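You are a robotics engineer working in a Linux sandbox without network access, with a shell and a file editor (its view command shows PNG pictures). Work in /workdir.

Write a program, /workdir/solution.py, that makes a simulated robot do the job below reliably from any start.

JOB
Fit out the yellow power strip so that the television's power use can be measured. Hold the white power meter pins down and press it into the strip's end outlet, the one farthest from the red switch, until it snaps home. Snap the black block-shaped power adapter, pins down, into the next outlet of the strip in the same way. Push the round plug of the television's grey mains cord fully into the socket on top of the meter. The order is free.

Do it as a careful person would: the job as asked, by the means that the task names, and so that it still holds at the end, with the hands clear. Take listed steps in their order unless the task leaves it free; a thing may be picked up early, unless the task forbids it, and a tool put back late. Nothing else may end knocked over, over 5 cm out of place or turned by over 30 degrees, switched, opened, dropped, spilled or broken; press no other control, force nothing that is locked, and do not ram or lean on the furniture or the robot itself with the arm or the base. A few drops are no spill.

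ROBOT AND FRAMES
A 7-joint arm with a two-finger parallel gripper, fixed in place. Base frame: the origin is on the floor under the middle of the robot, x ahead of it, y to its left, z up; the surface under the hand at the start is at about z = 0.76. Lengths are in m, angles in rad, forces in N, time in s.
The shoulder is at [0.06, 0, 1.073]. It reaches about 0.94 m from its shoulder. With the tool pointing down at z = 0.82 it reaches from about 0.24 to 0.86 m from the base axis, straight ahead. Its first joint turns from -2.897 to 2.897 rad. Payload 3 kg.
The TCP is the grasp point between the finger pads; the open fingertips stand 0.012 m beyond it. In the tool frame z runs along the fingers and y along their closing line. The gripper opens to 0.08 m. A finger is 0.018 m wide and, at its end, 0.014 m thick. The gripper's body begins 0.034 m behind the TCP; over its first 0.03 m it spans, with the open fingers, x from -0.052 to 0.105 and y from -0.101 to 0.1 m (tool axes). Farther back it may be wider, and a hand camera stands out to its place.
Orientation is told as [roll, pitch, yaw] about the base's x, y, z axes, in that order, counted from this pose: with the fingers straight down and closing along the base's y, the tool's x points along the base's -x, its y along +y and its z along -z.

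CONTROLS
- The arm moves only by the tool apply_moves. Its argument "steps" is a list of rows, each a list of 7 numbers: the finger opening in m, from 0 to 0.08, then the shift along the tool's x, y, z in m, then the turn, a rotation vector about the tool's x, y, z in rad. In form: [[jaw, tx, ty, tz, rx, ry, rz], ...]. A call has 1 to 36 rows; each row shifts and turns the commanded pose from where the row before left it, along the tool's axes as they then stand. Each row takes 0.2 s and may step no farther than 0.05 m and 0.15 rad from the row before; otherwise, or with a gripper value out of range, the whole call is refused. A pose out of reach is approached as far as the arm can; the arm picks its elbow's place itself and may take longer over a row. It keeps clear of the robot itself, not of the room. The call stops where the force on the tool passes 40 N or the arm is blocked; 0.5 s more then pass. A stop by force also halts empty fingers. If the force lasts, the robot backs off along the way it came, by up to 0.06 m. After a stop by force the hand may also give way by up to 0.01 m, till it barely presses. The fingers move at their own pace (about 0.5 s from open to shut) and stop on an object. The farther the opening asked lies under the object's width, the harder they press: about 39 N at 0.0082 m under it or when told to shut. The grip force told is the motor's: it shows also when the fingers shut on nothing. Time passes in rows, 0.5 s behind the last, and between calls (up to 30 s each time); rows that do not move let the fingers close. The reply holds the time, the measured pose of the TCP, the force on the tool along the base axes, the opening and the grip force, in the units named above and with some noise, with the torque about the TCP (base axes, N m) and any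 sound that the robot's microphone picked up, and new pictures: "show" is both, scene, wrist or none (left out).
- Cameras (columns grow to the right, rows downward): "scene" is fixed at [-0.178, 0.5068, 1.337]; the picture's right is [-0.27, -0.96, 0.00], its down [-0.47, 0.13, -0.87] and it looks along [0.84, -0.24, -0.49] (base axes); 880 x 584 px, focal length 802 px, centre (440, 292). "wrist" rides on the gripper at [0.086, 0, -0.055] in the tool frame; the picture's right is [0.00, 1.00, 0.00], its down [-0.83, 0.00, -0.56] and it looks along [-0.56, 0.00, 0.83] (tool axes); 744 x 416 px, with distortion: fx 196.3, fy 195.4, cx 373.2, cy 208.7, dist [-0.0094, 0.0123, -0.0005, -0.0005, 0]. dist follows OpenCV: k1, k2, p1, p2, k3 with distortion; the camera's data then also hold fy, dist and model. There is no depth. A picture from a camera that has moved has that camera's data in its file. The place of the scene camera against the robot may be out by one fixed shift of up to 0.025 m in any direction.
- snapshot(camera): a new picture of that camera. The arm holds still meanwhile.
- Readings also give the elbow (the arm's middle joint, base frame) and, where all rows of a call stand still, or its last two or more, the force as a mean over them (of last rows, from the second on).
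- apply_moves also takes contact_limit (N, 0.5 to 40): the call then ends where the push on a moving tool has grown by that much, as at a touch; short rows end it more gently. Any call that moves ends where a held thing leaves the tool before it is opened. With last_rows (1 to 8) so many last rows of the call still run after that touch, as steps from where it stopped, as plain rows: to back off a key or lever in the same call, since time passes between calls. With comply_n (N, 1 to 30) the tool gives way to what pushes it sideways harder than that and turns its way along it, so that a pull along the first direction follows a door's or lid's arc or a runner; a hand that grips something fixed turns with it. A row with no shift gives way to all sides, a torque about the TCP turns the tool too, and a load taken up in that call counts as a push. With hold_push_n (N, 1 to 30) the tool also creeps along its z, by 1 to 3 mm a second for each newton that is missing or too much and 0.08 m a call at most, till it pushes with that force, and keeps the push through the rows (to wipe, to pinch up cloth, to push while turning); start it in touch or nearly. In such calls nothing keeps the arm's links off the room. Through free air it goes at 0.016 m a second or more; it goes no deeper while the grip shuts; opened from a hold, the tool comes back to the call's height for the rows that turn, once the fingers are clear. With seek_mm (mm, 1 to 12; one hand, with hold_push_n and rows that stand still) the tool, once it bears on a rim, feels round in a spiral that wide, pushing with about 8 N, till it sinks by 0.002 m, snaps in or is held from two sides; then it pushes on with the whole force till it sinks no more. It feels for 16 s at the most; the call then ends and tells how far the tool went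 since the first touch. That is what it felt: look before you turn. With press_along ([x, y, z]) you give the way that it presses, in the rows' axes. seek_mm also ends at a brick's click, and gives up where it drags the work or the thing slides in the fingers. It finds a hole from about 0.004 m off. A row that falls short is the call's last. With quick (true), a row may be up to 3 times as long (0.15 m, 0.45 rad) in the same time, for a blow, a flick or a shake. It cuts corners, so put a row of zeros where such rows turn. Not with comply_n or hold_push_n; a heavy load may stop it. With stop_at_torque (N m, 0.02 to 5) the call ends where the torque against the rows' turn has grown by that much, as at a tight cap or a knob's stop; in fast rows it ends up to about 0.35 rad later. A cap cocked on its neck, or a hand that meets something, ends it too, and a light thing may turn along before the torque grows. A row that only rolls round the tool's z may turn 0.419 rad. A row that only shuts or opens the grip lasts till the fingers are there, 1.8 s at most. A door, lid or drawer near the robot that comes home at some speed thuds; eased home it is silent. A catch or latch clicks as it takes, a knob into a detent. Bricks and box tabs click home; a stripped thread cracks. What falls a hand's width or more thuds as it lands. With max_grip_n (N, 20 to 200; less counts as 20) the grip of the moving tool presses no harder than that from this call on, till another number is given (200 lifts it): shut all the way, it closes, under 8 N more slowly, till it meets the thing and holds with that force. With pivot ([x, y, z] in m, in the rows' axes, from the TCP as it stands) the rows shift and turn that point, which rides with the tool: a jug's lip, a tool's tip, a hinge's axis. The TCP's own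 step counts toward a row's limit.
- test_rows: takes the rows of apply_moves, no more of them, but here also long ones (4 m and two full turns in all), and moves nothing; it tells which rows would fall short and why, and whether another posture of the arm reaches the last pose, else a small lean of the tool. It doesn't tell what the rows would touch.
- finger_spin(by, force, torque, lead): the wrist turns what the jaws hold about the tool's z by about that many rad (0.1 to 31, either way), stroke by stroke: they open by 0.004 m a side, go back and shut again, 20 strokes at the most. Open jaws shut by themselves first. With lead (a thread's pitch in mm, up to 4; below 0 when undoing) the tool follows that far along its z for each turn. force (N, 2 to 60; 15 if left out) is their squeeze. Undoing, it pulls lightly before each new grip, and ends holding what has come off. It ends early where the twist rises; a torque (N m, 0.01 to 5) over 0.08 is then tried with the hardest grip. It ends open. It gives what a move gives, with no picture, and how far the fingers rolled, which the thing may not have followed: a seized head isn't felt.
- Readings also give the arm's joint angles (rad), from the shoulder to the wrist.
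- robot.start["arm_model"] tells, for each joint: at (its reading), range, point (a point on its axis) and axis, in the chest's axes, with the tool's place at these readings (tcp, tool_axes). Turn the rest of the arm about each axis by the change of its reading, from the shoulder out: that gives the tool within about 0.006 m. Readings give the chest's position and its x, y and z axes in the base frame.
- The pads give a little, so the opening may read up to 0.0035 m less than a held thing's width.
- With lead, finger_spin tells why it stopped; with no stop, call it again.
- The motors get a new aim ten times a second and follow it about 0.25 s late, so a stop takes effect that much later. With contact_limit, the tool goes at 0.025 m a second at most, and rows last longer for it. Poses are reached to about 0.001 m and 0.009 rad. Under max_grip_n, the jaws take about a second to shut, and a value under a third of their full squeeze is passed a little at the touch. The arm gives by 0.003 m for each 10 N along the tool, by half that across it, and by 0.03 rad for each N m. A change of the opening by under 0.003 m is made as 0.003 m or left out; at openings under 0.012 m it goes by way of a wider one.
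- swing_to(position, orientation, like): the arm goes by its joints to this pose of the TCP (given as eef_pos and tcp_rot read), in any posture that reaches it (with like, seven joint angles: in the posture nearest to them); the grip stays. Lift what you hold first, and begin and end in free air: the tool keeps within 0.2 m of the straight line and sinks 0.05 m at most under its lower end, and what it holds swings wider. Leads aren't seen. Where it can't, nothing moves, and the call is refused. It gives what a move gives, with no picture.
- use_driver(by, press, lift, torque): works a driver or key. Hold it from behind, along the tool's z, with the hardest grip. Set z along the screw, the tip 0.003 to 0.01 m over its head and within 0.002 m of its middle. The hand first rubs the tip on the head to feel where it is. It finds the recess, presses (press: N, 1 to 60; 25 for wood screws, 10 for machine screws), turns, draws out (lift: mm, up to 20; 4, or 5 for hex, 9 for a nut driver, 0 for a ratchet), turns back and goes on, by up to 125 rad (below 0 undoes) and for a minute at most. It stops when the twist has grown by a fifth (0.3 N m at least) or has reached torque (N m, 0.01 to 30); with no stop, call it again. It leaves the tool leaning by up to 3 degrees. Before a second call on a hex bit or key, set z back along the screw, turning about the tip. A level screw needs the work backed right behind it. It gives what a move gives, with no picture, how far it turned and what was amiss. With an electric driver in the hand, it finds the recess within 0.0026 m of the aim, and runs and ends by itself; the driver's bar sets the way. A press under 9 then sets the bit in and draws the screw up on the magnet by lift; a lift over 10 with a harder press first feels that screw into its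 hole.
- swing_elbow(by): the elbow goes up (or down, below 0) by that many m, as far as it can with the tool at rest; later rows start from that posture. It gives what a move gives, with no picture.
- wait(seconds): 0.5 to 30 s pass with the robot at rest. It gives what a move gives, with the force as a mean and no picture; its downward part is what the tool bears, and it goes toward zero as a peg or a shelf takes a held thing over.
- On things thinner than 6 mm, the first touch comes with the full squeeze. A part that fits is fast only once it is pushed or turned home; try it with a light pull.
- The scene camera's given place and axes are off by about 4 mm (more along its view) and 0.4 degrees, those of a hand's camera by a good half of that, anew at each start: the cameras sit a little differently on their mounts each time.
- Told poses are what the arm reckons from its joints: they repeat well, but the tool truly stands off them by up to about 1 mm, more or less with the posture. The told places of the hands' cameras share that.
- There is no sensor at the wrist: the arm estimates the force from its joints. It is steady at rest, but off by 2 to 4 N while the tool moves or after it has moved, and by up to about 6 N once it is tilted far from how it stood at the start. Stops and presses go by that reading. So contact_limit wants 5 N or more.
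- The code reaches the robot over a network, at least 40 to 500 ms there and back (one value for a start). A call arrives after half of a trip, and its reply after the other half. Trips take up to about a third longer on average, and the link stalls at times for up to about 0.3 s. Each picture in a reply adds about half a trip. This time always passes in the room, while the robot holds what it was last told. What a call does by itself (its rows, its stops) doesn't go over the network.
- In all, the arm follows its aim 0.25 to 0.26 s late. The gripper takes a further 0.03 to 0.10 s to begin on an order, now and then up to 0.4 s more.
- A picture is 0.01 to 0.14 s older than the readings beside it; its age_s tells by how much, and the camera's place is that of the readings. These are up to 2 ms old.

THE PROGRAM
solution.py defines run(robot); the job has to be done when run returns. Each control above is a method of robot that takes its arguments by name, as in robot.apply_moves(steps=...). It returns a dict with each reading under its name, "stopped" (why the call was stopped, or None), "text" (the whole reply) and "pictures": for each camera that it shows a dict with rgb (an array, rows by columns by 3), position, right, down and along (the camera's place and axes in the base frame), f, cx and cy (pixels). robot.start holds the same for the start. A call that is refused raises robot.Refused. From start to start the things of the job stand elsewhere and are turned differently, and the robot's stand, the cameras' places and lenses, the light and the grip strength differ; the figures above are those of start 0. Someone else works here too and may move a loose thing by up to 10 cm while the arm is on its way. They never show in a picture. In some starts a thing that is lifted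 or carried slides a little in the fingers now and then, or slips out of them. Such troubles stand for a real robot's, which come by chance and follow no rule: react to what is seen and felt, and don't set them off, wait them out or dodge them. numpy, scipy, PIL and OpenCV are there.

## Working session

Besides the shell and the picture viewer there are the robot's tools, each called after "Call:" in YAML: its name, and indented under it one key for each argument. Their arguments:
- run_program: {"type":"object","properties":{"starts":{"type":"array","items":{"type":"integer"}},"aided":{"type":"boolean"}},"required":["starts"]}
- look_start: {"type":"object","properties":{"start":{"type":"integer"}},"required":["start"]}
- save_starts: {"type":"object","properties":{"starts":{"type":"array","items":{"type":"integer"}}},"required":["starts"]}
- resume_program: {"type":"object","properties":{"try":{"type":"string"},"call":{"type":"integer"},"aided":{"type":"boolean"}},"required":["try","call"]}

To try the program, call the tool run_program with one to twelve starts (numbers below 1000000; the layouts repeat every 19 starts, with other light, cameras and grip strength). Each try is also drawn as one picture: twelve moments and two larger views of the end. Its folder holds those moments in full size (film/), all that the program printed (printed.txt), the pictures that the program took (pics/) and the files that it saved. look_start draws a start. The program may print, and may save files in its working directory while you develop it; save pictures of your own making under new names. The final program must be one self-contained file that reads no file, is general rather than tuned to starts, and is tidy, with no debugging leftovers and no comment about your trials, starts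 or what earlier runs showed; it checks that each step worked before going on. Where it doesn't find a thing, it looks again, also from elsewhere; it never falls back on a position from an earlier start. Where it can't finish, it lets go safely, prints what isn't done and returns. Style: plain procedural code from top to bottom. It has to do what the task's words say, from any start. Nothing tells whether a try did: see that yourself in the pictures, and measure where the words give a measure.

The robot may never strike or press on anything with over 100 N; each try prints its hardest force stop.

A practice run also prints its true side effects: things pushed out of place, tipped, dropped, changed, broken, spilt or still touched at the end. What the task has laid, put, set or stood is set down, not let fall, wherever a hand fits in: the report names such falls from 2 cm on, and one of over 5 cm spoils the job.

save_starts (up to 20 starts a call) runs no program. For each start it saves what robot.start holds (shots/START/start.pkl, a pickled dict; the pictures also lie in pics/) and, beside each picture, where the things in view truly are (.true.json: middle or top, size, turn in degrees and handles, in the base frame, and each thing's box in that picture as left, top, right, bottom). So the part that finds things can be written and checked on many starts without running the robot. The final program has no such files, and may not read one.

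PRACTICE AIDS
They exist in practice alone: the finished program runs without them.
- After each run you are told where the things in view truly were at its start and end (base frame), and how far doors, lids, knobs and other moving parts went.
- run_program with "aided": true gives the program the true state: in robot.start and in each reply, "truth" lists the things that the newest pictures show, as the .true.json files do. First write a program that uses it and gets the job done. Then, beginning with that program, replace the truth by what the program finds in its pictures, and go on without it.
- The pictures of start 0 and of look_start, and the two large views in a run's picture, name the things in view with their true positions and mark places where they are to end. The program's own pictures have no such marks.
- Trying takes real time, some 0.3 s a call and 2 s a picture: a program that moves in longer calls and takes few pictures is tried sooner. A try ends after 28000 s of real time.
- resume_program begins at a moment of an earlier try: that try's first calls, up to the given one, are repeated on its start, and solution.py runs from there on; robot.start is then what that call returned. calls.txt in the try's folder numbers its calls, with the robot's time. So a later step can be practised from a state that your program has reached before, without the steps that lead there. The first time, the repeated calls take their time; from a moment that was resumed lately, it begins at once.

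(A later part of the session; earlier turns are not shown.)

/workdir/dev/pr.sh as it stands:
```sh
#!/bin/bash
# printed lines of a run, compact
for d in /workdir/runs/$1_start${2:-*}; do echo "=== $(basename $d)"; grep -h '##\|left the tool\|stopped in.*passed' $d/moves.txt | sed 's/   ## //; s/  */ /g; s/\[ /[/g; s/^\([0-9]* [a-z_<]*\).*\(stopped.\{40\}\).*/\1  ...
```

```bash
cd /workdir; sed -i "s/stopped in.\*force/stopped in.*passed/" dev/pr.sh; dev/pr.sh 017 '*' 'unmoved\|home?' | cut -c1-120
```

```text
=== 017_start0
inspect adapter 0.84 [0.38 0.507 0.8 ] 1
stub [0.03999999910593033, 0.03999999910593033, 0.3199999928474426]
take adapter yaw 45.0 lean 1 theta 0 crowd 11
transport rise 0.04 [np.int64(79), np.int64(55), np.int64(8), np.int64(0), np.int64(0)]
42 move<carry<transport<take_aim<insert stopped in row 3: the held thing left the tool;
Starting afresh: the adapter is not between the fingers.
inspect adapter 0.42 [0.451 0.734 0.775] 91
inspect adapter 0.69 [0.41 0.468 0.785] 90
stub [0.15000000596046448, 0.1599999964237213, 0.41999998688697815]
turn over 198 90 -> 0 [0.365 0.508 0.772] lean 56
take adapter yaw 135.0 lean 33 theta 56 crowd 137
Starting afresh: the hand met something on its way to the adapter.
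inspect adapter 0.5 [0.957 0.178 0.784] 1
inspect adapter 0.43 [0.451 0.737 0.774] 99
inspect adapter 0.35 [0.377 0.829 0.789] 88
inspect adapter 0.69 [0.412 0.47 0.785] 90
stub [0.07999999821186066, 0.20999999344348907, 0.4099999964237213]
turn over 182 90 -> 0 [0.362 0.51 0.772] lean 56
take adapter yaw 135.0 lean 33 theta 56 crowd 121
Starting afresh: the hand met something on its way to the adapter.
inspect adapter 0.39 [0.95 0.191 0.782] 24
inspect adapter 0.45 [0.453 0.735 0.775] 81
inspect adapter 0.39 [0.38 0.826 0.789] 88
inspect adapter 0.71 [0.414 0.471 0.785] 91
stub [0.07999999821186066, 0.14000000059604645, 0.4000000059604645]
turn over 164 89 -> 0 [0.369 0.506 0.772] lean 56
take adapter yaw 133.0 lean 33 theta 56 crowd 104
Starting afresh: the hand met something on its way to the adapter.
inspect adapter 0.47 [0.453 0.735 0.775] 81
inspect adapter 0.72 [0.418 0.473 0.785] 90
stub [0.07000000029802322, 0.25, 0.3799999952316284]
turn over 165 90 -> 0 [0.358 0.508 0.772] lean 56
take adapter yaw 133.0 lean 33 theta 56 crowd 104
Starting afresh: the hand met something on its way to the adapter.
inspect adapter 0.73 [0.42 0.475 0.785] 91
stub [0.09000000357627869, 0.15000000596046448, 0.3700000047683716]
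turn over 157 89 -> 0 [0.36 0.51 0.772] lean 56
take adapter yaw 131.0 lean 33 theta 56 crowd 96
Starting afresh: the hand met something on its way to the adapter.
inspect adapter 0.25 [0.909 0.201 0.784] 99
inspect adapter 0.71 [0.422 0.477 0.785] 90
stub [0.15000000596046448, 0.36000001430511475, 0.3700000047683716]
turn over 654 178 -> 90 [0.357 0.507 0.772] lean 56
take adapter yaw 130.0 lean 35 theta 146 crowd 103
Starting afresh: the hand met something on its way to the adapter.
inspect power meter 0.59 [0.418 0.35 0.797] 14
inspect power meter 0.13 [0.191 0.305 0.803] 84
inspect power meter 0.94 [0.409 0.36 0.794] 165
take power meter yaw 128.0 lean 0 theta 15 crowd 44
transport rise 0.05 [inf, np.int64(157), np.int64(21), np.int64(1), np.int64(0)]
299 move<carry<transport<take_aim<insert stopped in row 4: the held thing left the tool;
Starting afresh: the power meter is not between the fingers.
inspect power meter 0.84 [0.47 0.366 0.792] 89
inspect power meter 0.13 [0.192 0.308 0.787] 13
inspect power meter 0.88 [0.47 0.366 0.792] 91
turn over 557 89 -> 90 [0.465 0.366 0.772] lean 56
take power meter yaw 126.0 lean 34 theta 90 crowd 43
transport rise 0.081 [np.int64(312), np.int64(225), np.int64(98), np.int64(0), np.int64(0)]
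inspect power meter 0.8 [0.466 0.365 0.823] 90
inspect power meter 0.18 [0.196 0.292 0.809] 21
inspect power meter 0.26 [-0.055 0.535 0.775] 91
inspect power meter 0.5 [0.467 0.366 0.823] 90
inspect power meter 0.36 [0.469 0.351 0.823] 90
inspect power meter 0.22 [0.441 0.436 0.799] 36
inspect power meter 0.79 [0.466 0.365 0.823] 90
inspect power meter 0.31 [0.452 0.04 0.823] 95
inspect power meter 0.79 [0.465 0.365 0.823] 90
inspect power meter 0.25 [0.805 0.403 0.795] 94
inspect power meter 0.2 [0.004 0.328 0.792] 84
Starting afresh: the power meter was not found.
inspect power meter 0.8 [0.465 0.365 0.823] 90
inspect power meter 0.33 [0.203 0.274 0.782] 105
inspect power meter 0.24 [-0.057 0.539 0.778] 90
inspect power meter 0.35 [0.463 0.369 0.83 ] 84
inspect power meter 0.79 [0.466 0.365 0.823] 90
inspect power meter 0.22 [0.44 0.437 0.799] 35
Looking from elsewhere: there is no place to look from.
inspect power meter 0.8 [0.465 0.365 0.823] 90
inspect power meter 0.27 [0.453 0.02 0.807] 12
inspect power meter 0.79 [0.466 0.365 0.823] 90
inspect power meter 0.26 [0.804 0.409 0.8 ] 6
inspect power meter 0.18 [0.009 0.328 0.791] 85
Starting afresh: the power meter was not found.
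inspect power meter 0.8 [0.465 0.365 0.823] 90
inspect power meter 0.24 [0.205 0.275 0.784] 100
inspect power meter 0.25 [-0.058 0.539 0.779] 90
inspect power meter 0.54 [0.467 0.367 0.823] 90
inspect power meter 0.79 [0.465 0.365 0.823] 90
inspect power meter 0.21 [0.44 0.437 0.799] 34
Looking from elsewhere: there is no place to look from.
inspect power meter 0.8 [0.465 0.366 0.823] 90
inspect power meter 0.29 [0.464 0.028 0.814] 85
inspect power meter 0.79 [0.466 0.365 0.823] 90
inspect power meter 0.26 [0.801 0.41 0.799] 4
inspect power meter 0.17 [0.008 0.329 0.793] 85
Starting afresh: the power meter was not found.
inspect power meter 0.8 [0.466 0.365 0.823] 90
inspect power meter 0.34 [0.205 0.272 0.782] 105
inspect power meter 0.25 [-0.058 0.54 0.779] 90
inspect power meter 0.34 [0.463 0.37 0.83 ] 85
inspect power meter 0.79 [0.466 0.365 0.823] 90
inspect power meter 0.22 [0.44 0.437 0.798] 32
Looking from elsewhere: there is no place to look from.
inspect power meter 0.79 [0.465 0.365 0.823] 90
inspect power meter 0.28 [0.452 0.022 0.804] 4
inspect power meter 0.79 [0.465 0.365 0.823] 90
inspect power meter 0.28 [0.805 0.409 0.799] 3
inspect power meter 0.19 [0.011 0.33 0.795] 84
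Starting afresh: the power meter was not found.
inspect power meter 0.79 [0.465 0.365 0.823] 90
inspect power meter 0.18 [0.196 0.293 0.811] 46
inspect power meter 0.26 [-0.058 0.54 0.783] 88
inspect power meter 0.39 [0.468 0.371 0.824] 90
inspect power meter 0.81 [0.466 0.365 0.823] 90
inspect power meter 0.18 [0.438 0.436 0.807] 27
Looking from elsewhere: there is no place to look from.
inspect power meter 0.8 [0.466 0.365 0.823] 90
inspect power meter 0.27 [0.466 0.007 0.798] 53
inspect power meter 0.8 [0.466 0.365 0.823] 90
inspect power meter 0.26 [0.804 0.409 0.8 ] 175
inspect power meter 0.18 [0.007 0.328 0.793] 96
Starting afresh: the power meter was not found.
=== 017_start1
inspect adapter 0.86 [0.378 0.506 0.799] 1
stub [0.05000000074505806, 0.05999999865889549, 0.3400000035762787]
take adapter yaw 45.0 lean 1 theta 0 crowd 11
transport rise 0.04 [np.int64(65), np.int64(52), np.int64(7), np.int64(0), np.int64(0)]
held 0.82 [0.9 -0.2 1.9 -0. 0.3 -0.3]
socket [-0.1 0.5 0. 0. 0. -0. ]
aim [-0.2 0.1 20. -0.2 -0.2 -0.1]
touch 11.4 None
press 31 snap -0.2 [1.5, 2.4, 1.4]
inspect adapter 0.81 [0.489 0.567 0.82 ] 85
stub [0.009999999776482582, 0.03999999910593033, 0.4099999964237213]
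inspect power meter 0.96 [0.408 0.359 0.793] 15
take power meter yaw 128.0 lean 15 theta 0 crowd 59
transport rise 0.04 [np.int64(413), np.int64(114), np.int64(2), np.int64(0), np.int64(0)]
held 0.94 [0.2 -0.5 0.4 0.1 0.7 -0.2]
socket [0.2 0.5 0. 0. 0. 0.2]
aim [-0.3 -0. 19.9 0. 0. 0.1]
touch 16.8 stopped in row 6: the force on the tool changed by as much as was asked; the commanded pose now lies on the r
seek [1.3 0.6 2.4 -0.1 0.1 0.1] stopped in row 3: it sank and bears again, or is held from two sides; the commanded pose
press 31 snap 1.3 [0.6, -0.5, 0.9]
inspect power meter 0.91 [0.571 0.517 0.821] 180
inspect power meter 0.92 [0.571 0.517 0.82 ] 1
inspect television plug 0.86 [0.589 0.22 0.782] 52
take television plug yaw -109.0 lean 33 theta 20 crowd 0
held 0.87 [1.7 0.1 -0.7 -0.5 -0.3 1. ]
held 0.75 [-0.9 0.1 0.4 -0.2 -1.7 0. ]
held 0.45 [1.5 0. 0.3 -0.7 -6.3 -0.9]
held 0.35 [5.3 0.1 -15.4 0.1 -29. -0.7]
Starting afresh: the television plug cannot be made out in the fingers.
transport rise 0.03 [np.int64(335), np.int64(40), np.int64(0), np.int64(0), np.int64(0)]
inspect television plug 0.91 [0.568 0.191 0.781] 60
take television plug yaw -134.0 lean 31 theta 30 crowd 0
Starting afresh: a place is out of reach.
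inspect television plug 0.9 [0.569 0.191 0.781] 59
take television plug yaw -130.0 lean 31 theta 30 crowd 0
Starting afresh: a place is out of reach.
inspect television plug 0.88 [0.568 0.191 0.781] 60
take television plug yaw -138.0 lean 30 theta 30 crowd 0
Starting afresh: a place is out of reach.
inspect television plug 0.88 [0.568 0.191 0.781] 60
take television plug yaw -137.0 lean 30 theta 30 crowd 0
Starting afresh: a place is out of reach.
inspect television plug 0.87 [0.568 0.191 0.781] 60
take television plug yaw -132.0 lean 31 theta 30 crowd 0
Starting afresh: a place is out of reach.
inspect television plug 0.9 [0.569 0.191 0.781] 60
take television plug yaw -137.0 lean 30 theta 30 crowd 0
Starting afresh: a place is out of reach.
=== 017_start2
inspect adapter 0.86 [0.45 0.507 0.799] 0
stub [0.05999999865889549, 0.07000000029802322, 0.36000001430511475]
take adapter yaw 45.0 lean 0 theta 0 crowd 9
transport rise 0.04 [np.int64(73), np.int64(56), np.int64(6), np.int64(0), np.int64(0)]
held 0.84 [-0.6 0. 0.6 -0.2 0. 0. ]
socket [-0.2 0.2 0. 0. 0. -0.1]
aim [-0.1 -0.2 20.6 -0.4 0.2 0.2]
touch 12.1 None
seek [-0. -0.1 6.3 0.3 -0.2 -0.1] stopped in row 3: it sank and bears again, or is held from two sides; the commanded po
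press 31 snap 1.0 [-5.5, -9.0, 26.3]
inspect adapter 0.81 [0.563 0.569 0.819] 1
stub [0.0, 0.03999999910593033, 0.47999998927116394]
inspect power meter 0.95 [0.48 0.36 0.791] 15
take power meter yaw 128.0 lean 15 theta 0 crowd 50
transport rise 0.04 [np.int64(389), np.int64(99), np.int64(0), np.int64(0), np.int64(0)]
88 move<carry<transport<take_aim<insert stopped in row 3: the held thing left the tool;
Starting afresh: the power meter is not between the fingers.
inspect power meter 0.23 [0.093 0.455 0.784] 102
inspect power meter 0.9 [0.531 0.351 0.79 ] 90
inspect power meter 0.83 [0.531 0.351 0.79 ] 90
turn over 500 90 -> 90 [0.531 0.351 0.77 ] lean 45
take power meter yaw 136.0 lean 45 theta 90 crowd 0
transport rise 0.081 [np.int64(343), np.int64(239), np.int64(88), np.int64(0), np.int64(0)]
133 move<carry<transport<set_down<turn_over stopped in row 5: the held thing left the tool;
Starting afresh: the power meter is not between the fingers.
inspect power meter 0.55 [0.532 0.352 0.79 ] 90
inspect power meter 0.15 [0.129 0.425 0.77 ] 109
inspect power meter 0.83 [0.517 0.365 0.79 ] 90
turn over 501 90 -> 90 [0.517 0.365 0.77 ] lean 45
take power meter yaw 137.0 lean 45 theta 90 crowd 0
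transport rise 0.081 [np.int64(342), np.int64(234), np.int64(88), np.int64(0), np.int64(0)]
173 move<carry<transport<set_down<turn_over stopped in row 17: the held thing left the tool
Starting afresh: the power meter is not between the fingers.
inspect power meter 0.88 [0.647 0.395 0.79 ] 90
Starting afresh: there is no way to take hold of the power meter.
inspect power meter 0.86 [0.647 0.394 0.79 ] 90
turn over 788 90 -> 90 [0.582 0.389 0.77 ] lean 0
take power meter yaw 14.0 lean 0 theta 90 crowd 5
transport rise 0.095 [np.int64(1115), np.int64(1285), np.int64(992), np.int64(101), np.int64(0)]
210 move<carry<transport<set_down<turn_over stopped in row 4: the held thing left the tool;
Starting afresh: the power meter is not between the fingers.
inspect power meter 0.86 [0.649 0.396 0.79 ] 90
Starting afresh: there is no way to take hold of the power meter.
inspect power meter 0.86 [0.649 0.397 0.79 ] 90
Starting afresh: there is no way to take hold of the power meter.
```

```bash
cd /workdir; ls; wc -l src/*.py dev/*.py; cat src/a_head.py src/b_geom.py src/b_things.py src/c_arm.py
```

```text
dev
pics
runs
shots
solution.py
src
start0
v
   14 src/a_head.py
   71 src/b_geom.py
   47 src/b_things.py
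  141 src/c_arm.py
  161 src/d_see.py
  166 src/e_find.py
  232 src/f_grasp.py
   91 src/g_insert.py
   59 src/h_main.py
   52 dev/base0.py
   25 dev/cam0.py
   25 dev/d1.py
    9 dev/d2.py
   30 dev/d3.py
   25 dev/e1.py
   19 dev/e2.py
   16 dev/e3.py
   31 dev/e4.py
   24 dev/e5.py
   24 dev/e6.py
   27 dev/e7.py
   25 dev/e8.py
   35 dev/kin0.py
   14 dev/lib.py
   33 dev/logger.py
   16 dev/mont.py
   22 dev/t1.py
   15 dev/t2.py
   49 dev/t3.py
   37 dev/t4.py
   38 dev/t5.py
   35 dev/t6.py
   10 dev/t7.py
    9 dev/wr.py
 1627 total
"""Plug the adapter and the power meter into the strip, and the television into the meter.

Poses are 4x4 matrices, lengths are in metres and angles in degrees unless a name says otherwise.
The frame of each of the three things lies in its face, amid its pins, with the pins along -z;
a socket's frame lies in its plate. A thing is home when its frame meets its socket's.
"""
from types import SimpleNamespace

import cv2
import numpy as np
from numpy.linalg import inv, norm
from scipy.optimize import least_squares
from scipy.spatial.transform import Rotation

# ---------------------------------------------------------------- geometry

def frame(position=(0, 0, 0), axes=np.eye(3)):
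    pose = np.eye(4)
    pose[:3, :3], pose[:3, 3] = axes, position
    return pose


def shift(x=0.0, y=0.0, z=0.0):
    return frame((x, y, z))


def turn(axis, degrees):
    return frame(axes=Rotation.from_euler(axis, degrees, degrees=True).as_matrix())


def nudge(step):
    """The pose of a shift followed by a rotation vector."""
    return frame(step[:3], cv2.Rodrigues(np.asarray(step[3:], float))[0])


def step_between(a, b):
    """The shift and rotation vector, in the axes of a, that lead from a to b."""
    change = inv(a) @ b
    return np.r_[change[:3, 3], Rotation.from_matrix(change[:3, :3]).as_rotvec()]


def gap(a, b):
    """The distance and the angle between two poses."""
    step = step_between(a, b)
    return norm(step[:3]), np.degrees(norm(step[3:]))


def place(pose, points):
    return np.asarray(points) @ pose[:3, :3].T + pose[:3, 3]


def heading(vector):
    return np.degrees(np.arctan2(vector[1], vector[0]))


def tilt_of(pose):
    """The angle between a pose's z axis and the vertical."""
    return np.degrees(np.arccos(np.clip(pose[2, 2], -1, 1)))


def wrap(degrees):
    return (degrees + 180) % 360 - 180


def block(low, high, radius=0.0):
    """Points whose hull is a box with rounded edges."""
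    low, high = np.array(low) + radius, np.array(high) - radius
    octant = np.array([(i, j, 3 - i - j) for i in range(4) for j in range(4 - i)], float)
    octant *= radius / norm(octant, axis=1, keepdims=True)
    signs = [np.array([x, y, z]) for x in (-1, 1) for y in (-1, 1) for z in (-1, 1)]
    return np.unique(np.vstack([np.where(s > 0, high, low) + s * octant for s in signs]), axis=0)


def lattice(low, high, grain=0.01):
    """Points that fill a box."""
    ticks = [np.linspace(a, b, int((b - a) / grain) + 2) for a, b in zip(low, high)]
    return np.stack(np.meshgrid(*ticks), -1).reshape(-1, 3)


def lathe(profile):
    """Points of a body turned about z, from (radius, height) pairs."""
    angles = np.radians(np.arange(0, 360, 12))
    return np.array([(r * np.cos(a), r * np.sin(a), z) for r, z in profile for a in angles])


# ---------------------------------------------------------------- shapes

PINS = np.array([(-0.007, 0.006, 0), (0.007, 0.006, 0), (0, -0.008, 0)])
PIN_LENGTH = 0.016
BLADES = [block(pin - (0.0009, 0.0032, PIN_LENGTH), pin + (0.0009, 0.0032, 0)) for pin in PINS]
PLATE_HEIGHT = 0.035
END_OUTLET, NEXT_OUTLET, LAST_OUTLET = np.eye(4), shift(x=-0.1282), shift(x=-0.2514)
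METER_SOCKET = shift(0.0018, -0.0012, 0.044)
CORD_STUB = block((-0.0205, 0.032, 0.037), (-0.0165, 0.041, 0.041))

# parts: convex pieces of the shape; channel and sign: the colour step at its edge;
# mark, girth, anchor: the patch by which it is spotted, the patch's radius and where that lies;
# rests: the attitudes in which it may lie, each tried at every yaw_step.
STRIP = SimpleNamespace(
    name="power strip", channel="yellow", sign=1,
    parts=[block((-0.325, -0.031, -0.035), (0.035, 0.031, -0.001), 0.006)], feet=[],
    mark=lambda view: view.red > 0.15, girth=(0.006, 0.02), anchor=(-0.301, 0, 0),
    rests=[np.eye(4)], yaw_step=10)
ADAPTER = SimpleNamespace(
    name="adapter", channel="bright", sign=-1,
    parts=[block((-0.0233, -0.0335, 0.0007), (0.0233, 0.0295, 0.0453), 0.0035)], feet=BLADES,
    mark=lambda view: (view.bright < 0.45) | (view.bright < 0.75) & (view.pale > 0.35 * view.bright),
    girth=(0.016, 0.042), anchor=(0, -0.002, 0.023),
    rests=[np.eye(4), turn("x", 90), turn("y", 90), turn("x", 35), turn("y", 35)], yaw_step=36)
METER = SimpleNamespace(
    name="power meter", channel="pale", sign=1,
    parts=[block((-0.0968, -0.03, 0.004), (0.0287, 0.03, 0.0428), 0.0042)], feet=BLADES,
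    mark=lambda view: view.pale > 0.6, girth=(0.017, 0.045), anchor=(-0.034, 0, 0.023),
    rests=[turn("y", -14), turn("x", 90), turn("x", 180), turn("x", 35), turn("y", 90)], yaw_step=36)
PLUG = SimpleNamespace(
    name="television plug", channel="pale", sign=1,
    parts=[lathe([(0.0178, 0), (0.0183, 0.003), (0.0179, 0.008), (0.0165, 0.013), (0.0137, 0.018), (0.0095, 0.023)]),
           lathe([(0.0095, 0.023), (0.0067, 0.03)]), lathe([(0.0067, 0.03), (0.0056, 0.05)])], feet=BLADES,
    mark=lambda view: view.pale > 0.28, girth=(0.012, 0.026), anchor=(0, 0, 0.01),
    rests=[turn("y", 10), turn("y", 45), turn("y", 80)], yaw_step=45)

# The hand, in the tool's frame; the finger is drawn with its pad at y = 0.
FINGER = [block((-0.009, 0, -0.01), (0.009, 0.014, 0.012)),
          np.vstack([block((-0.009, 0.008, 0), (0.009, 0.015, 0.001)),
                     block((-0.012, 0.008, -0.036), (0.012, 0.03, -0.035))])]
BODY = np.vstack([lattice((-0.02, -0.1, -0.05), (0.02, 0.1, -0.034), 0.012),
                  lattice((-0.032, -0.1, -0.09), (0.032, 0.1, -0.05), 0.015),
                  lattice((-0.052, -0.03, -0.09), (-0.03, 0.03, -0.038)),
                  place(shift(0.086, 0, -0.055) @ turn("y", -34), lattice((-0.02, -0.02, -0.038), (0.02, 0.02, 0.002)))])
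PALM_EDGE = (0.02, 0, -0.036)


# ---------------------------------------------------------------- the arm

state = SimpleNamespace()
OPEN, SHUT = 0.08, 0.0
DOWN = turn("y", 180)
CAMERA = np.array([0.086, 0.0, -0.055])


class Trouble(Exception):
    """A step did not work; the words say why."""


def tool_at(position, yaw, lean=0.0):
    """A tool pose with level jaws; a lean above zero lowers the camera's side."""
    return frame(position) @ turn("z", yaw) @ turn("y", -lean) @ DOWN


def tool_of(reply):
    return frame(reply["eef_pos"], Rotation.from_euler("xyz", reply["tcp_rot"]).as_matrix()) @ DOWN


def hand():
    return tool_of(state.reply)


def lean_and_yaw(tool):
    """A tool's attitude as a yaw, followed by a rotation vector about a level axis."""
    axis = np.cross([0, 0, -1], tool[:3, 2])
    lean = axis / np.sinc(np.arccos(np.clip(-tool[2, 2], -1, 1)) / np.pi)
    return lean, heading((nudge(np.r_[0, 0, 0, -lean]) @ tool @ DOWN)[:3, 0])


def arm_pose(joints):
    """The tool's pose and Jacobian at these joint angles."""
    model, pose, axes, points = state.model, frame(state.chest), [], []
    for angle, at, axis, point in zip(joints, model["at"], model["axis"], model["point"]):
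        axes.append(pose[:3, :3] @ axis)
        points.append(place(pose, point))
        swing = cv2.Rodrigues(np.array(axis) * (angle - at))[0]
        pose = pose @ frame(point - swing @ point, swing)
    pose = pose @ frame(model["tcp"], np.transpose(model["tool_axes"]))
    return pose, np.vstack([np.cross(axes, pose[:3, 3] - points).T, np.transpose(axes)])


def posture(goal, margin=0.06):
    """Joint angles that reach this tool pose with the elbow up, or None."""
    low, high = np.transpose(state.model["range"]) + [[margin], [-margin]]
    azimuth = heading(goal[:3, 3] - state.model["point"][0])
    middle = np.degrees(low[6] + high[6]) / 2
    roll = middle + wrap(azimuth - lean_and_yaw(goal)[1] - middle)
    joints = np.clip([np.radians(azimuth), 0.5, 0, 1.6, 0, 1.0, np.radians(roll)], low, high)
    weight = np.array([1, 1, 1, 0.3, 0.3, 0.3])
    freedom = np.array([1, 1, 0.1, 1, 1, 1, 1])
    for _ in range(25):
        pose, jacobian = arm_pose(joints)
        error = weight * np.r_[goal[:3, 3] - pose[:3, 3], cv2.Rodrigues(goal[:3, :3] @ pose[:3, :3].T)[0].ravel()]
        if norm(error) < 5e-4:
            return joints
        jacobian = jacobian * weight[:, None] * freedom
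        change = freedom * (jacobian.T @ np.linalg.solve(jacobian @ jacobian.T + 4e-4 * np.eye(6), error))
        joints = np.clip(joints + change * min(1, 0.5 / abs(change).max()), low, high)
    return None


def way_between(start, goal, stride=0.045, twist=0.13):
    """Evenly spaced tool poses from near the hand to the goal, turning the way that the wrist allows."""
    (lean0, yaw0), (lean1, yaw1) = lean_and_yaw(start), lean_and_yaw(goal)
    spin, now = wrap(yaw1 - yaw0), state.reply["joint angles"]
    then = posture(goal, margin=0) if abs(spin) > 20 else None
    if then is not None:
        roll = np.degrees(then[6] - now[6] + then[4] * np.cos(then[5]) - now[4] * np.cos(now[5]))
        allowed = heading(goal[:3, 3]) - heading(start[:3, 3]) - roll
        spin = allowed + wrap(spin - allowed)
    line = goal[:3, 3] - start[:3, 3]
    count = int(max(norm(line) / stride, np.hypot(np.radians(spin), norm(lean1 - lean0)) / twist)) + 1
    return [nudge(np.r_[start[:3, 3] + line * t, lean0 + (lean1 - lean0) * t]) @ turn("z", yaw0 + spin * t) @ DOWN
            for t in np.linspace(0, 1, count + 1)]


def send(steps, **options):
    """Run steps of the tool with the present jaw setting; tell whether all of them ran."""
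    for first in range(0, len(steps), 36):
        rows = [[state.jaw, *map(float, step)] for step in steps[first:first + 36]]
        state.reply = state.robot.apply_moves(steps=rows, **options)
        state.sounds += str(state.reply.get("heard", ""))
        if state.reply["stopped"]:
            return False
    return True


def rest(rows, **options):
    return send(np.zeros((rows, 6)), **options)


def set_jaw(opening):
    state.jaw = opening
    rest(4)


def move(goal, stride=0.045, twist=0.13, within=0.004, **options):
    """Go straight to a tool pose; tell whether the hand got there."""
    for _ in range(3):
        way = way_between(hand(), goal, stride, twist)
        if not send([step_between(a, b) for a, b in zip(way, way[1:])], **options):
            return False
        distance, angle = gap(hand(), goal)
        if distance < within and angle < 1.0:
            return True
    return distance < 2 * within + 0.002 and angle < 3.0


def raised(pose, height):
    """The pose, lifted to this height above the table if it is lower."""
    return shift(z=max(0, state.table + height - pose[2, 3])) @ pose


def travel(goal):
    """Take the empty hand to a tool pose, well above the things on the table."""
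    over = raised(goal, state.headroom)
    joints = posture(over, margin=0.02)
    if joints is None:
        raise Trouble("a place is out of reach")
    if hand()[2, 3] < state.table + state.headroom - 0.01:
        move(raised(hand(), state.headroom), within=0.01)
    orientation = Rotation.from_matrix((over @ DOWN)[:3, :3]).as_euler("xyz")
    try:
        state.reply = state.robot.swing_to(position=over[:3, 3].tolist(), orientation=orientation.tolist(),
                                           like=joints.tolist())
    except state.robot.Refused:
        move(over)
    if gap(hand(), goal)[0] > 0.004 and not move(goal):
        raise Trouble("the hand was stopped on its way")


def begin(robot):
    state.robot, state.reply, state.jaw, state.sounds = robot, robot.start, OPEN, ""
    state.model, state.chest = robot.start["arm_model"], robot.start["chest position"]
    state.table, state.headroom, state.mount = 0.76, 0.17, np.eye(4)
    state.places, state.views, state.load, state.calibrated = {}, [], None, False
```

```bash
cd /workdir; cat src/d_see.py src/e_find.py
```

```text
# ---------------------------------------------------------------- seeing

def project(view, points):
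    """Pixel positions of points given in the base frame."""
    seen = place(inv(view.told @ state.mount), points)
    return seen[..., :2] / np.maximum(seen[..., 2:], 0.005) * view.lens.diagonal()[:2] + view.lens[:2, 2]


def sample(image, pixels):
    pixels = np.atleast_3d(pixels).astype(np.float32)
    return cv2.remap(image, pixels, None, cv2.INTER_LINEAR)


def cover(view, parts):
    """A mask of the pixels that these convex parts, given in the base frame, cover."""
    mask = np.zeros(view.rgb.shape[:2], np.uint8)
    for part in parts:
        hull = cv2.convexHull(np.round(np.clip(project(view, part), -3e3, 3e3) * 16).astype(np.int32))
        cv2.fillConvexPoly(mask, hull, 1, shift=4)
    return mask


def view_of(reply):
    """The hand camera's picture, with colour channels that are scaled to the table's colour."""
    picture = reply["pictures"]["wrist"]
    axes = Rotation.from_matrix(np.transpose([picture[key] for key in ("right", "down", "along")])).as_matrix()
    lens = np.array([[picture["f"], 0, picture["cx"]], [0, picture["fy"], picture["cy"]], [0, 0, 1]])
    raw = picture["rgb"].astype(np.float32)
    source, _ = cv2.initUndistortRectifyMap(lens, np.array(picture["dist"]), None, lens, raw.shape[1::-1], cv2.CV_32FC2)
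    view = SimpleNamespace(rgb=cv2.remap(raw, source, None, cv2.INTER_CUBIC), lens=lens,
                           told=frame(picture["position"], axes), tool=tool_of(reply))
    red, green, blue = cv2.split(cv2.GaussianBlur(view.rgb, (0, 0), 0.7))
    teal = (green > 1.4 * red) & (blue > 1.3 * red) & (green > 30)
    table = np.median(view.rgb[teal], axis=0) if teal.any() else np.array([35.0, 110.0, 100.0])
    view.bright = np.maximum(green, red) / table[1]
    view.pale = np.maximum(np.minimum(red, blue) - green * table[0] / table[1], 0) / (table[1] - table[0])
    view.table = (view.pale < 0.3 * view.bright) & (blue > 0.6 * green) & (view.bright > 0.4)
    view.yellow = np.maximum(np.minimum(red, green) - blue, 0) / table[1]
    view.red = np.maximum(red - 1.5 * np.maximum(green, blue), 0) / table[1]
    fingers = [(part + [0, reply["opening"] / 2, 0]) * [1, side, 1] for part in FINGER for side in (-1, 1)]
    hidden = cover(view, [place(view.tool, part) for part in fingers])
    hidden[int(project(view, place(view.tool, PALM_EDGE))[1]):] = 1
    view.clear = cv2.erode(sample(np.ones_like(hidden), source) * (1 - hidden), np.ones((5, 5)), borderValue=0)
    return view


def look(tool=None):
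    if tool is not None:
        travel(tool)
    rest(1, show="wrist")
    return view_of(state.reply)


def grid(plane, half, grain):
    """Points that cover a square in the xy plane of a pose."""
    ticks = np.arange(-round(half / grain), round(half / grain) + 1) * grain
    x, y = np.meshgrid(ticks, ticks)
    return place(plane, np.dstack([x, y, 0 * x]))


def find_slots(view, guess, reach=0.012, turns=(0,)):
    """The pixel positions of a socket's three slots, sought near the guess; None if they are not seen."""
    grain = 0.00025
    x, y = grid(np.eye(4), 0.016, grain).transpose(2, 0, 1)[:2]
    pattern = sum((abs(x - u) < 0.0015) & (abs(y - v) < 0.0039) for u, v, _ in PINS)
    pattern = cv2.GaussianBlur(1 - pattern.astype(np.float32), (0, 0), 2.5)
    found = []
    for angle in turns:
        plane = guess @ turn("z", angle)
        image = sample(view.bright, project(view, grid(plane, 0.016 + reach, grain)))
        _, score, _, (column, row) = cv2.minMaxLoc(cv2.matchTemplate(image, pattern, cv2.TM_CCOEFF_NORMED))
        found.append((score, plane @ shift(column * grain - reach, row * grain - reach),
                      image[row:row + len(x), column:column + len(x)]))
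    score, plane, patch = max(found, key=lambda entry: entry[0])
    if score < 0.7:
        return None
    slots = PINS.copy()
    for slot in slots:
        for _ in range(3):
            window = (abs(x - slot[0]) < 0.0035) & (abs(y - slot[1]) < 0.006)
            plate, hole = np.percentile(patch[window], 80), patch[window].min()
            dark = window * np.clip((plate - patch) / (plate - hole + 1e-6) - 0.15, 1e-6, 0.5)
            slot[:2] = (dark * x).sum() / dark.sum(), (dark * y).sum() / dark.sum()
    pixels = project(view, place(plane, slots))
    return pixels if sample(view.clear, pixels[None]).all() else None


def outline(view, pose, parts):
    """Points on a shape's visible silhouette, in the shape's frame, and its outward normals there."""
    hulls, points, normals, owner = [], [], [], []
    for index, part in enumerate(parts):
        pixels = project(view, place(pose, part))
        ring = cv2.convexHull(pixels.astype(np.float32), returnPoints=False).ravel()
        hulls.append(pixels[ring].astype(np.float32))
        ring = np.r_[ring, ring[0]]
        sides = np.diff(pixels[ring], axis=0)
        run = np.r_[0, np.cumsum(norm(sides, axis=1))]
        stops = np.linspace(0, run[-1], int(min(run[-1] / 2 + 1, 120)), endpoint=False)
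        along = sides[np.searchsorted(run[1:-1], stops, side="right")]
        points.append(np.transpose([np.interp(stops, run, column) for column in part[ring].T]))
        normals.append(along[:, ::-1] * [1, -1] / (norm(along, axis=1, keepdims=True) + 1e-9))
        owner += [index] * len(stops)
    points, normals = np.vstack(points), np.vstack(normals)
    pixels = project(view, place(pose, points))
    keep = sample(view.clear, pixels[None])[0] > 0
    for index, hull in enumerate(hulls if len(hulls) > 1 else []):
        keep &= [other == index or cv2.pointPolygonTest(hull, tuple(pixel), False) < 0
                 for other, pixel in zip(owner, pixels + normals)]
    return points[keep], normals[keep]


def find_edges(view, thing, pixels, normals, reach):
    """How far along each normal the thing's edge lies, in pixels, and how plain it is (0 to 1)."""
    ticks = np.arange(-reach - 3, reach + 3.1, 0.5)
    line = pixels[:, None] + ticks[:, None] * normals[:, None]
    profile = sample(getattr(view, thing.channel), line)
    inside, outside = profile[:, :-10], profile[:, 10:]
    slope = thing.sign * (profile[:, 3:-7] - profile[:, 7:-3])
    contrast = thing.sign * (inside - outside) / (np.maximum(inside, outside) + 0.1)
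    before, here, after, ticks = slope[:, :-2], slope[:, 1:-1], slope[:, 2:], ticks[6:-6]
    plain = np.clip(contrast[:, 1:-1] * 3 - 0.5, 0, 1) * (here >= before) * (here > after)
    plain *= sample(view.clear, line[:, 6:-6])
    steep = np.maximum(here, 0) / (slope.max(axis=1, keepdims=True) + 1e-6)
    best = np.arange(len(pixels)), np.argmax(plain * (1 + steep) * (1 - 0.5 * (ticks / reach) ** 2), axis=1)
    bend = np.minimum(before[best] - 2 * here[best] + after[best], -1e-6)
    return ticks[best[1]] + np.clip(0.25 * (before[best] - after[best]) / bend, -0.5, 0.5), plain[best]


def fit(views, thing, pose, reaches=(10, 8, 6, 5, 4, 3, 2, 2), doubts=lambda pose: []):
    """Fit a thing's silhouette to the views; give its pose and the share of the outline that agrees.

    doubts(pose) lists how far a pose strays from what else is known of it, in standard deviations.
    """
    share = 0.0
    for reach in reaches:
        edges = []
        for view in views:
            points, normals = outline(view, pose, thing.parts)
            if len(points):
                pixels = project(view, place(pose, points))
                offset, plain = find_edges(view, thing, pixels, normals, reach)
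                edges.append((view, points, normals, (pixels * normals).sum(axis=1) + offset, plain))
        if sum(len(edge[1]) for edge in edges) < 12:
            return pose, 0.0

        def misses(pose):
            return np.concatenate([(project(view, place(pose, points)) * normals).sum(axis=1) - target
                                   for view, points, normals, target, _ in edges] + [doubts(pose)])

        plain, miss = np.concatenate([edge[4] for edge in edges]), misses(pose)
        scale = np.array([0.001] * 3 + [0.02] * 3)
        slopes = np.transpose([(misses(pose @ nudge(step)) - miss) * 10 for step in np.diag(scale / 10)])
        step, weight = np.zeros(6), np.ones(len(miss))
        for _ in range(4):
            left = (miss + slopes @ step)[:len(plain)]
            weight[:len(plain)] = plain / (1 + (left / (0.3 * reach)) ** 2)
            step = -np.linalg.solve(slopes.T * weight @ slopes + 0.1 * np.eye(6), slopes.T * weight @ miss)
        pose, share = pose @ nudge(step * scale), np.mean((plain > 0.3) & (abs(left) < 1.2))
    return pose, share


# ---------------------------------------------------------------- finding

def lowest(thing, pose):
    """The height of the thing's lowest point above the table."""
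    return place(pose, np.vstack(thing.parts + thing.feet))[:, 2].min() - state.table


def best_fit(views, thing, spot, slack):
    """Fit the thing at a spot, starting from every way in which it may lie; give its pose and share."""
    def doubts(pose):
        return [lowest(thing, pose) / slack]

    guesses = []
    for attitude in thing.rests:
        for yaw in range(0, 360, thing.yaw_step):
            pose = frame(spot) @ turn("z", yaw) @ attitude @ inv(frame(thing.anchor))
            guesses.append(fit(views, thing, shift(z=-lowest(thing, pose)) @ pose, (12, 8, 5), doubts))
    guesses.sort(key=lambda guess: -guess[1])
    return max((fit(views, thing, pose, (6, 4, 3, 2, 2), doubts) for pose, _ in guesses[:4]),
               key=lambda guess: guess[1])


def sightings(view, thing):
    """Poses that the thing may have in an overview, the likeliest first."""
    grain = 0.002
    points = grid(shift(*view.told[:2, 3], state.table + 0.03), 0.55, grain)
    patches = sample(thing.mark(view) * view.clear, project(view, points))
    patches = cv2.morphologyEx(patches, cv2.MORPH_CLOSE, np.ones((3, 3)))
    girth = cv2.GaussianBlur(cv2.distanceTransform(patches, cv2.DIST_L2, 5), (0, 0), 1) * grain
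    peaks = (girth == cv2.dilate(girth, np.ones((21, 21)))) & (girth > thing.girth[0]) & (girth < thing.girth[1])
    found = []
    for row, column in np.argwhere(peaks):
        spot, ring = points[row, column], int(2.2 * girth[row, column] / grain)
        around = patches[max(row - ring, 0):row + ring + 1, max(column - ring, 0):column + ring + 1]
        if 0.3 < norm(spot[:2]) < 0.95 and around.mean() < 0.65:
            found.append(best_fit([view], thing, spot, 0.001))
    return [pose for pose, share in sorted(found, key=lambda entry: -entry[1]) if share > 0.45]


def viewpoint(spot, yaw, lean=0.0, height=0.11):
    """A tool pose over a spot, turned against the arm's own direction and drawn in until it is in reach."""
    for back in np.arange(0, 0.3, 0.02):
        position = spot - back * np.r_[spot[:2] / norm(spot[:2]), 0] + [0, 0, height]
        tool = tool_at(position, heading(spot) + yaw, lean)
        if posture(tool) is not None and posture(raised(tool, state.headroom)) is not None:
            return tool
    raise Trouble("there is no place to look from")


def calibrate(strip):
    """Find the strip, the table's height and how the camera sits, from the outlets' slots."""
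    seen = []
    for along, yaw, lean in ((-0.06, 100, 0), (-0.02, 10, 20), (-0.06, -80, 0), (-0.12, 170, -20), (-0.12, 30, -15)):
        view = look(viewpoint(place(strip, (along, 0, 0)), yaw, lean, 0.10))
        for outlet in (END_OUTLET, NEXT_OUTLET):
            pixels = find_slots(view, strip @ outlet, 0.016)
            if pixels is not None:
                seen.append((view, place(outlet, PINS), pixels))
        if not seen:
            return None

    def placed(values):
        return strip @ nudge([*values[6:9], 0, 0, values[9]])

    def misses(values):
        state.mount = nudge(values[:6])
        return np.concatenate([(project(view, place(placed(values), slots)) - pixels).ravel()
                               for view, slots, pixels in seen] + [values[:6] / 0.02])

    values = least_squares(misses, np.zeros(10), x_scale=0.01, loss="soft_l1", f_scale=0.3).x
    if misses(values).std() > 0.45 or len({id(view) for view, _, _ in seen}) < 4:
        state.mount = np.eye(4)
        return None
    state.table, state.calibrated = placed(values)[2, 3] - PLATE_HEIGHT, True
    return placed(values)


def measure_sockets(views, guess, sockets, reach=0.012, turns=(0, -8, 8)):
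    """Correct the place and yaw of a thing by the slots of its sockets; None if none is seen."""
    seen = [(view, place(socket, PINS), find_slots(view, guess @ socket, reach, turns))
            for view in views for socket in sockets]
    seen = [entry for entry in seen if entry[2] is not None]
    if not seen:
        return None

    def placed(values):
        return guess @ nudge([values[0], values[1], 0, 0, 0, values[2]])

    answer = least_squares(lambda values: np.concatenate(
        [(project(view, place(placed(values), slots)) - pixels).ravel() for view, slots, pixels in seen]),
        np.zeros(3), x_scale=0.01)
    return placed(answer.x) if answer.fun.std() < 1.5 else None


def like_poses(thing, pose):
    """The poses in which a box-shaped thing has nearly the same silhouette."""
    quarter = 90 if thing is ADAPTER else 180
    middle = frame(thing.anchor)
    return [pose @ middle @ turn("z", end) @ turn("y", side) @ inv(middle)
            for end in (0, 180) for side in range(0, 360, quarter)]


def stub_darkness(views, pose):
    """How much darker than its surroundings the place of the adapter's cord stub is."""
    darkness = []
    for view in views:
        free = view.clear & (1 - cv2.dilate(cover(view, [place(pose, ADAPTER.parts[0])]), np.ones((3, 3))))
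        stub = cover(view, [place(pose, CORD_STUB)])
        around = cv2.dilate(stub, np.ones((11, 11))) & (1 - cv2.dilate(stub, np.ones((5, 5)))) & free
        if (stub & free).sum() > 8 and around.any():
            darkness.append(1 - view.bright[stub & free > 0].mean() / np.median(view.bright[around > 0]))
    return np.mean(darkness) if darkness else 0.0


def inspect_strip(pose):
    """Look at the strip from close by; give its exact pose, or None if it is not there."""
    pose = shift(*pose[:2, 3], state.table + PLATE_HEIGHT) @ turn("z", heading(pose[:3, 0]))
    if not state.calibrated:
        return calibrate(pose)
    view = look(viewpoint(place(pose, (-0.08, 0, 0)), 20, height=0.14))
    state.views.append(view)
    return measure_sockets([view], pose, (END_OUTLET, NEXT_OUTLET, LAST_OUTLET), 0.016)


def inspect(thing, pose):
    """Look at a sighting from close by; give the thing's exact pose, or None if it is something else."""
    if thing is STRIP:
        return inspect_strip(pose)
    spot = place(pose, thing.anchor)
    views = [look(viewpoint(spot, yaw, height=0.125)) for yaw in (160, 40, -80)]
    state.views += views
    pose, share = best_fit(views, thing, spot, 0.008)
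    print("inspect", thing.name, round(share, 2), np.round(place(pose, thing.anchor), 3), round(tilt_of(pose)))
    if share < 0.6:
        return None
    if thing is ADAPTER:
        pose = max(like_poses(thing, pose), key=lambda pose: stub_darkness(views, pose))
        print("stub", sorted(np.round([stub_darkness(views, other) for other in like_poses(thing, pose)], 2).tolist())[-3:])
        return fit(views, thing, pose, (4, 3, 2))[0] if stub_darkness(views, pose) > 0.15 else None
    if thing is METER:
        for other in like_poses(thing, pose):
            facing = [view for view in views if (inv(other @ METER_SOCKET) @ view.told)[2, 3] > 0.03]
            if measure_sockets(facing, other, [METER_SOCKET], 0.004, (0,)) is not None:
                return other
        return None
    return pose


def find(thing):
    """Seek a thing from one overview after another and note where it is."""
    near = state.places.get(thing.name, state.places.get(STRIP.name, hand()))[:3, 3]
    for swing, radius in ((0, 0.52), (-20, 0.45), (15, 0.66), (-40, 0.6), (40, 0.45), (-5, 0.6), (-70, 0.5), (70, 0.5)):
        azimuth = heading(near) + swing
        try:
            overview = look(tool_at(place(turn("z", azimuth), (radius, 0, state.table + 0.32)), azimuth + 180, -25))
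            for guess in sightings(overview, thing)[:2]:
                state.views = [overview]
                pose = inspect(thing, guess)
                if pose is not None:
                    state.places[thing.name] = pose
                    return pose
        except Trouble as trouble:
            print(f"Looking from elsewhere: {trouble}.")
    raise Trouble(f"the {thing.name} was not found")
```

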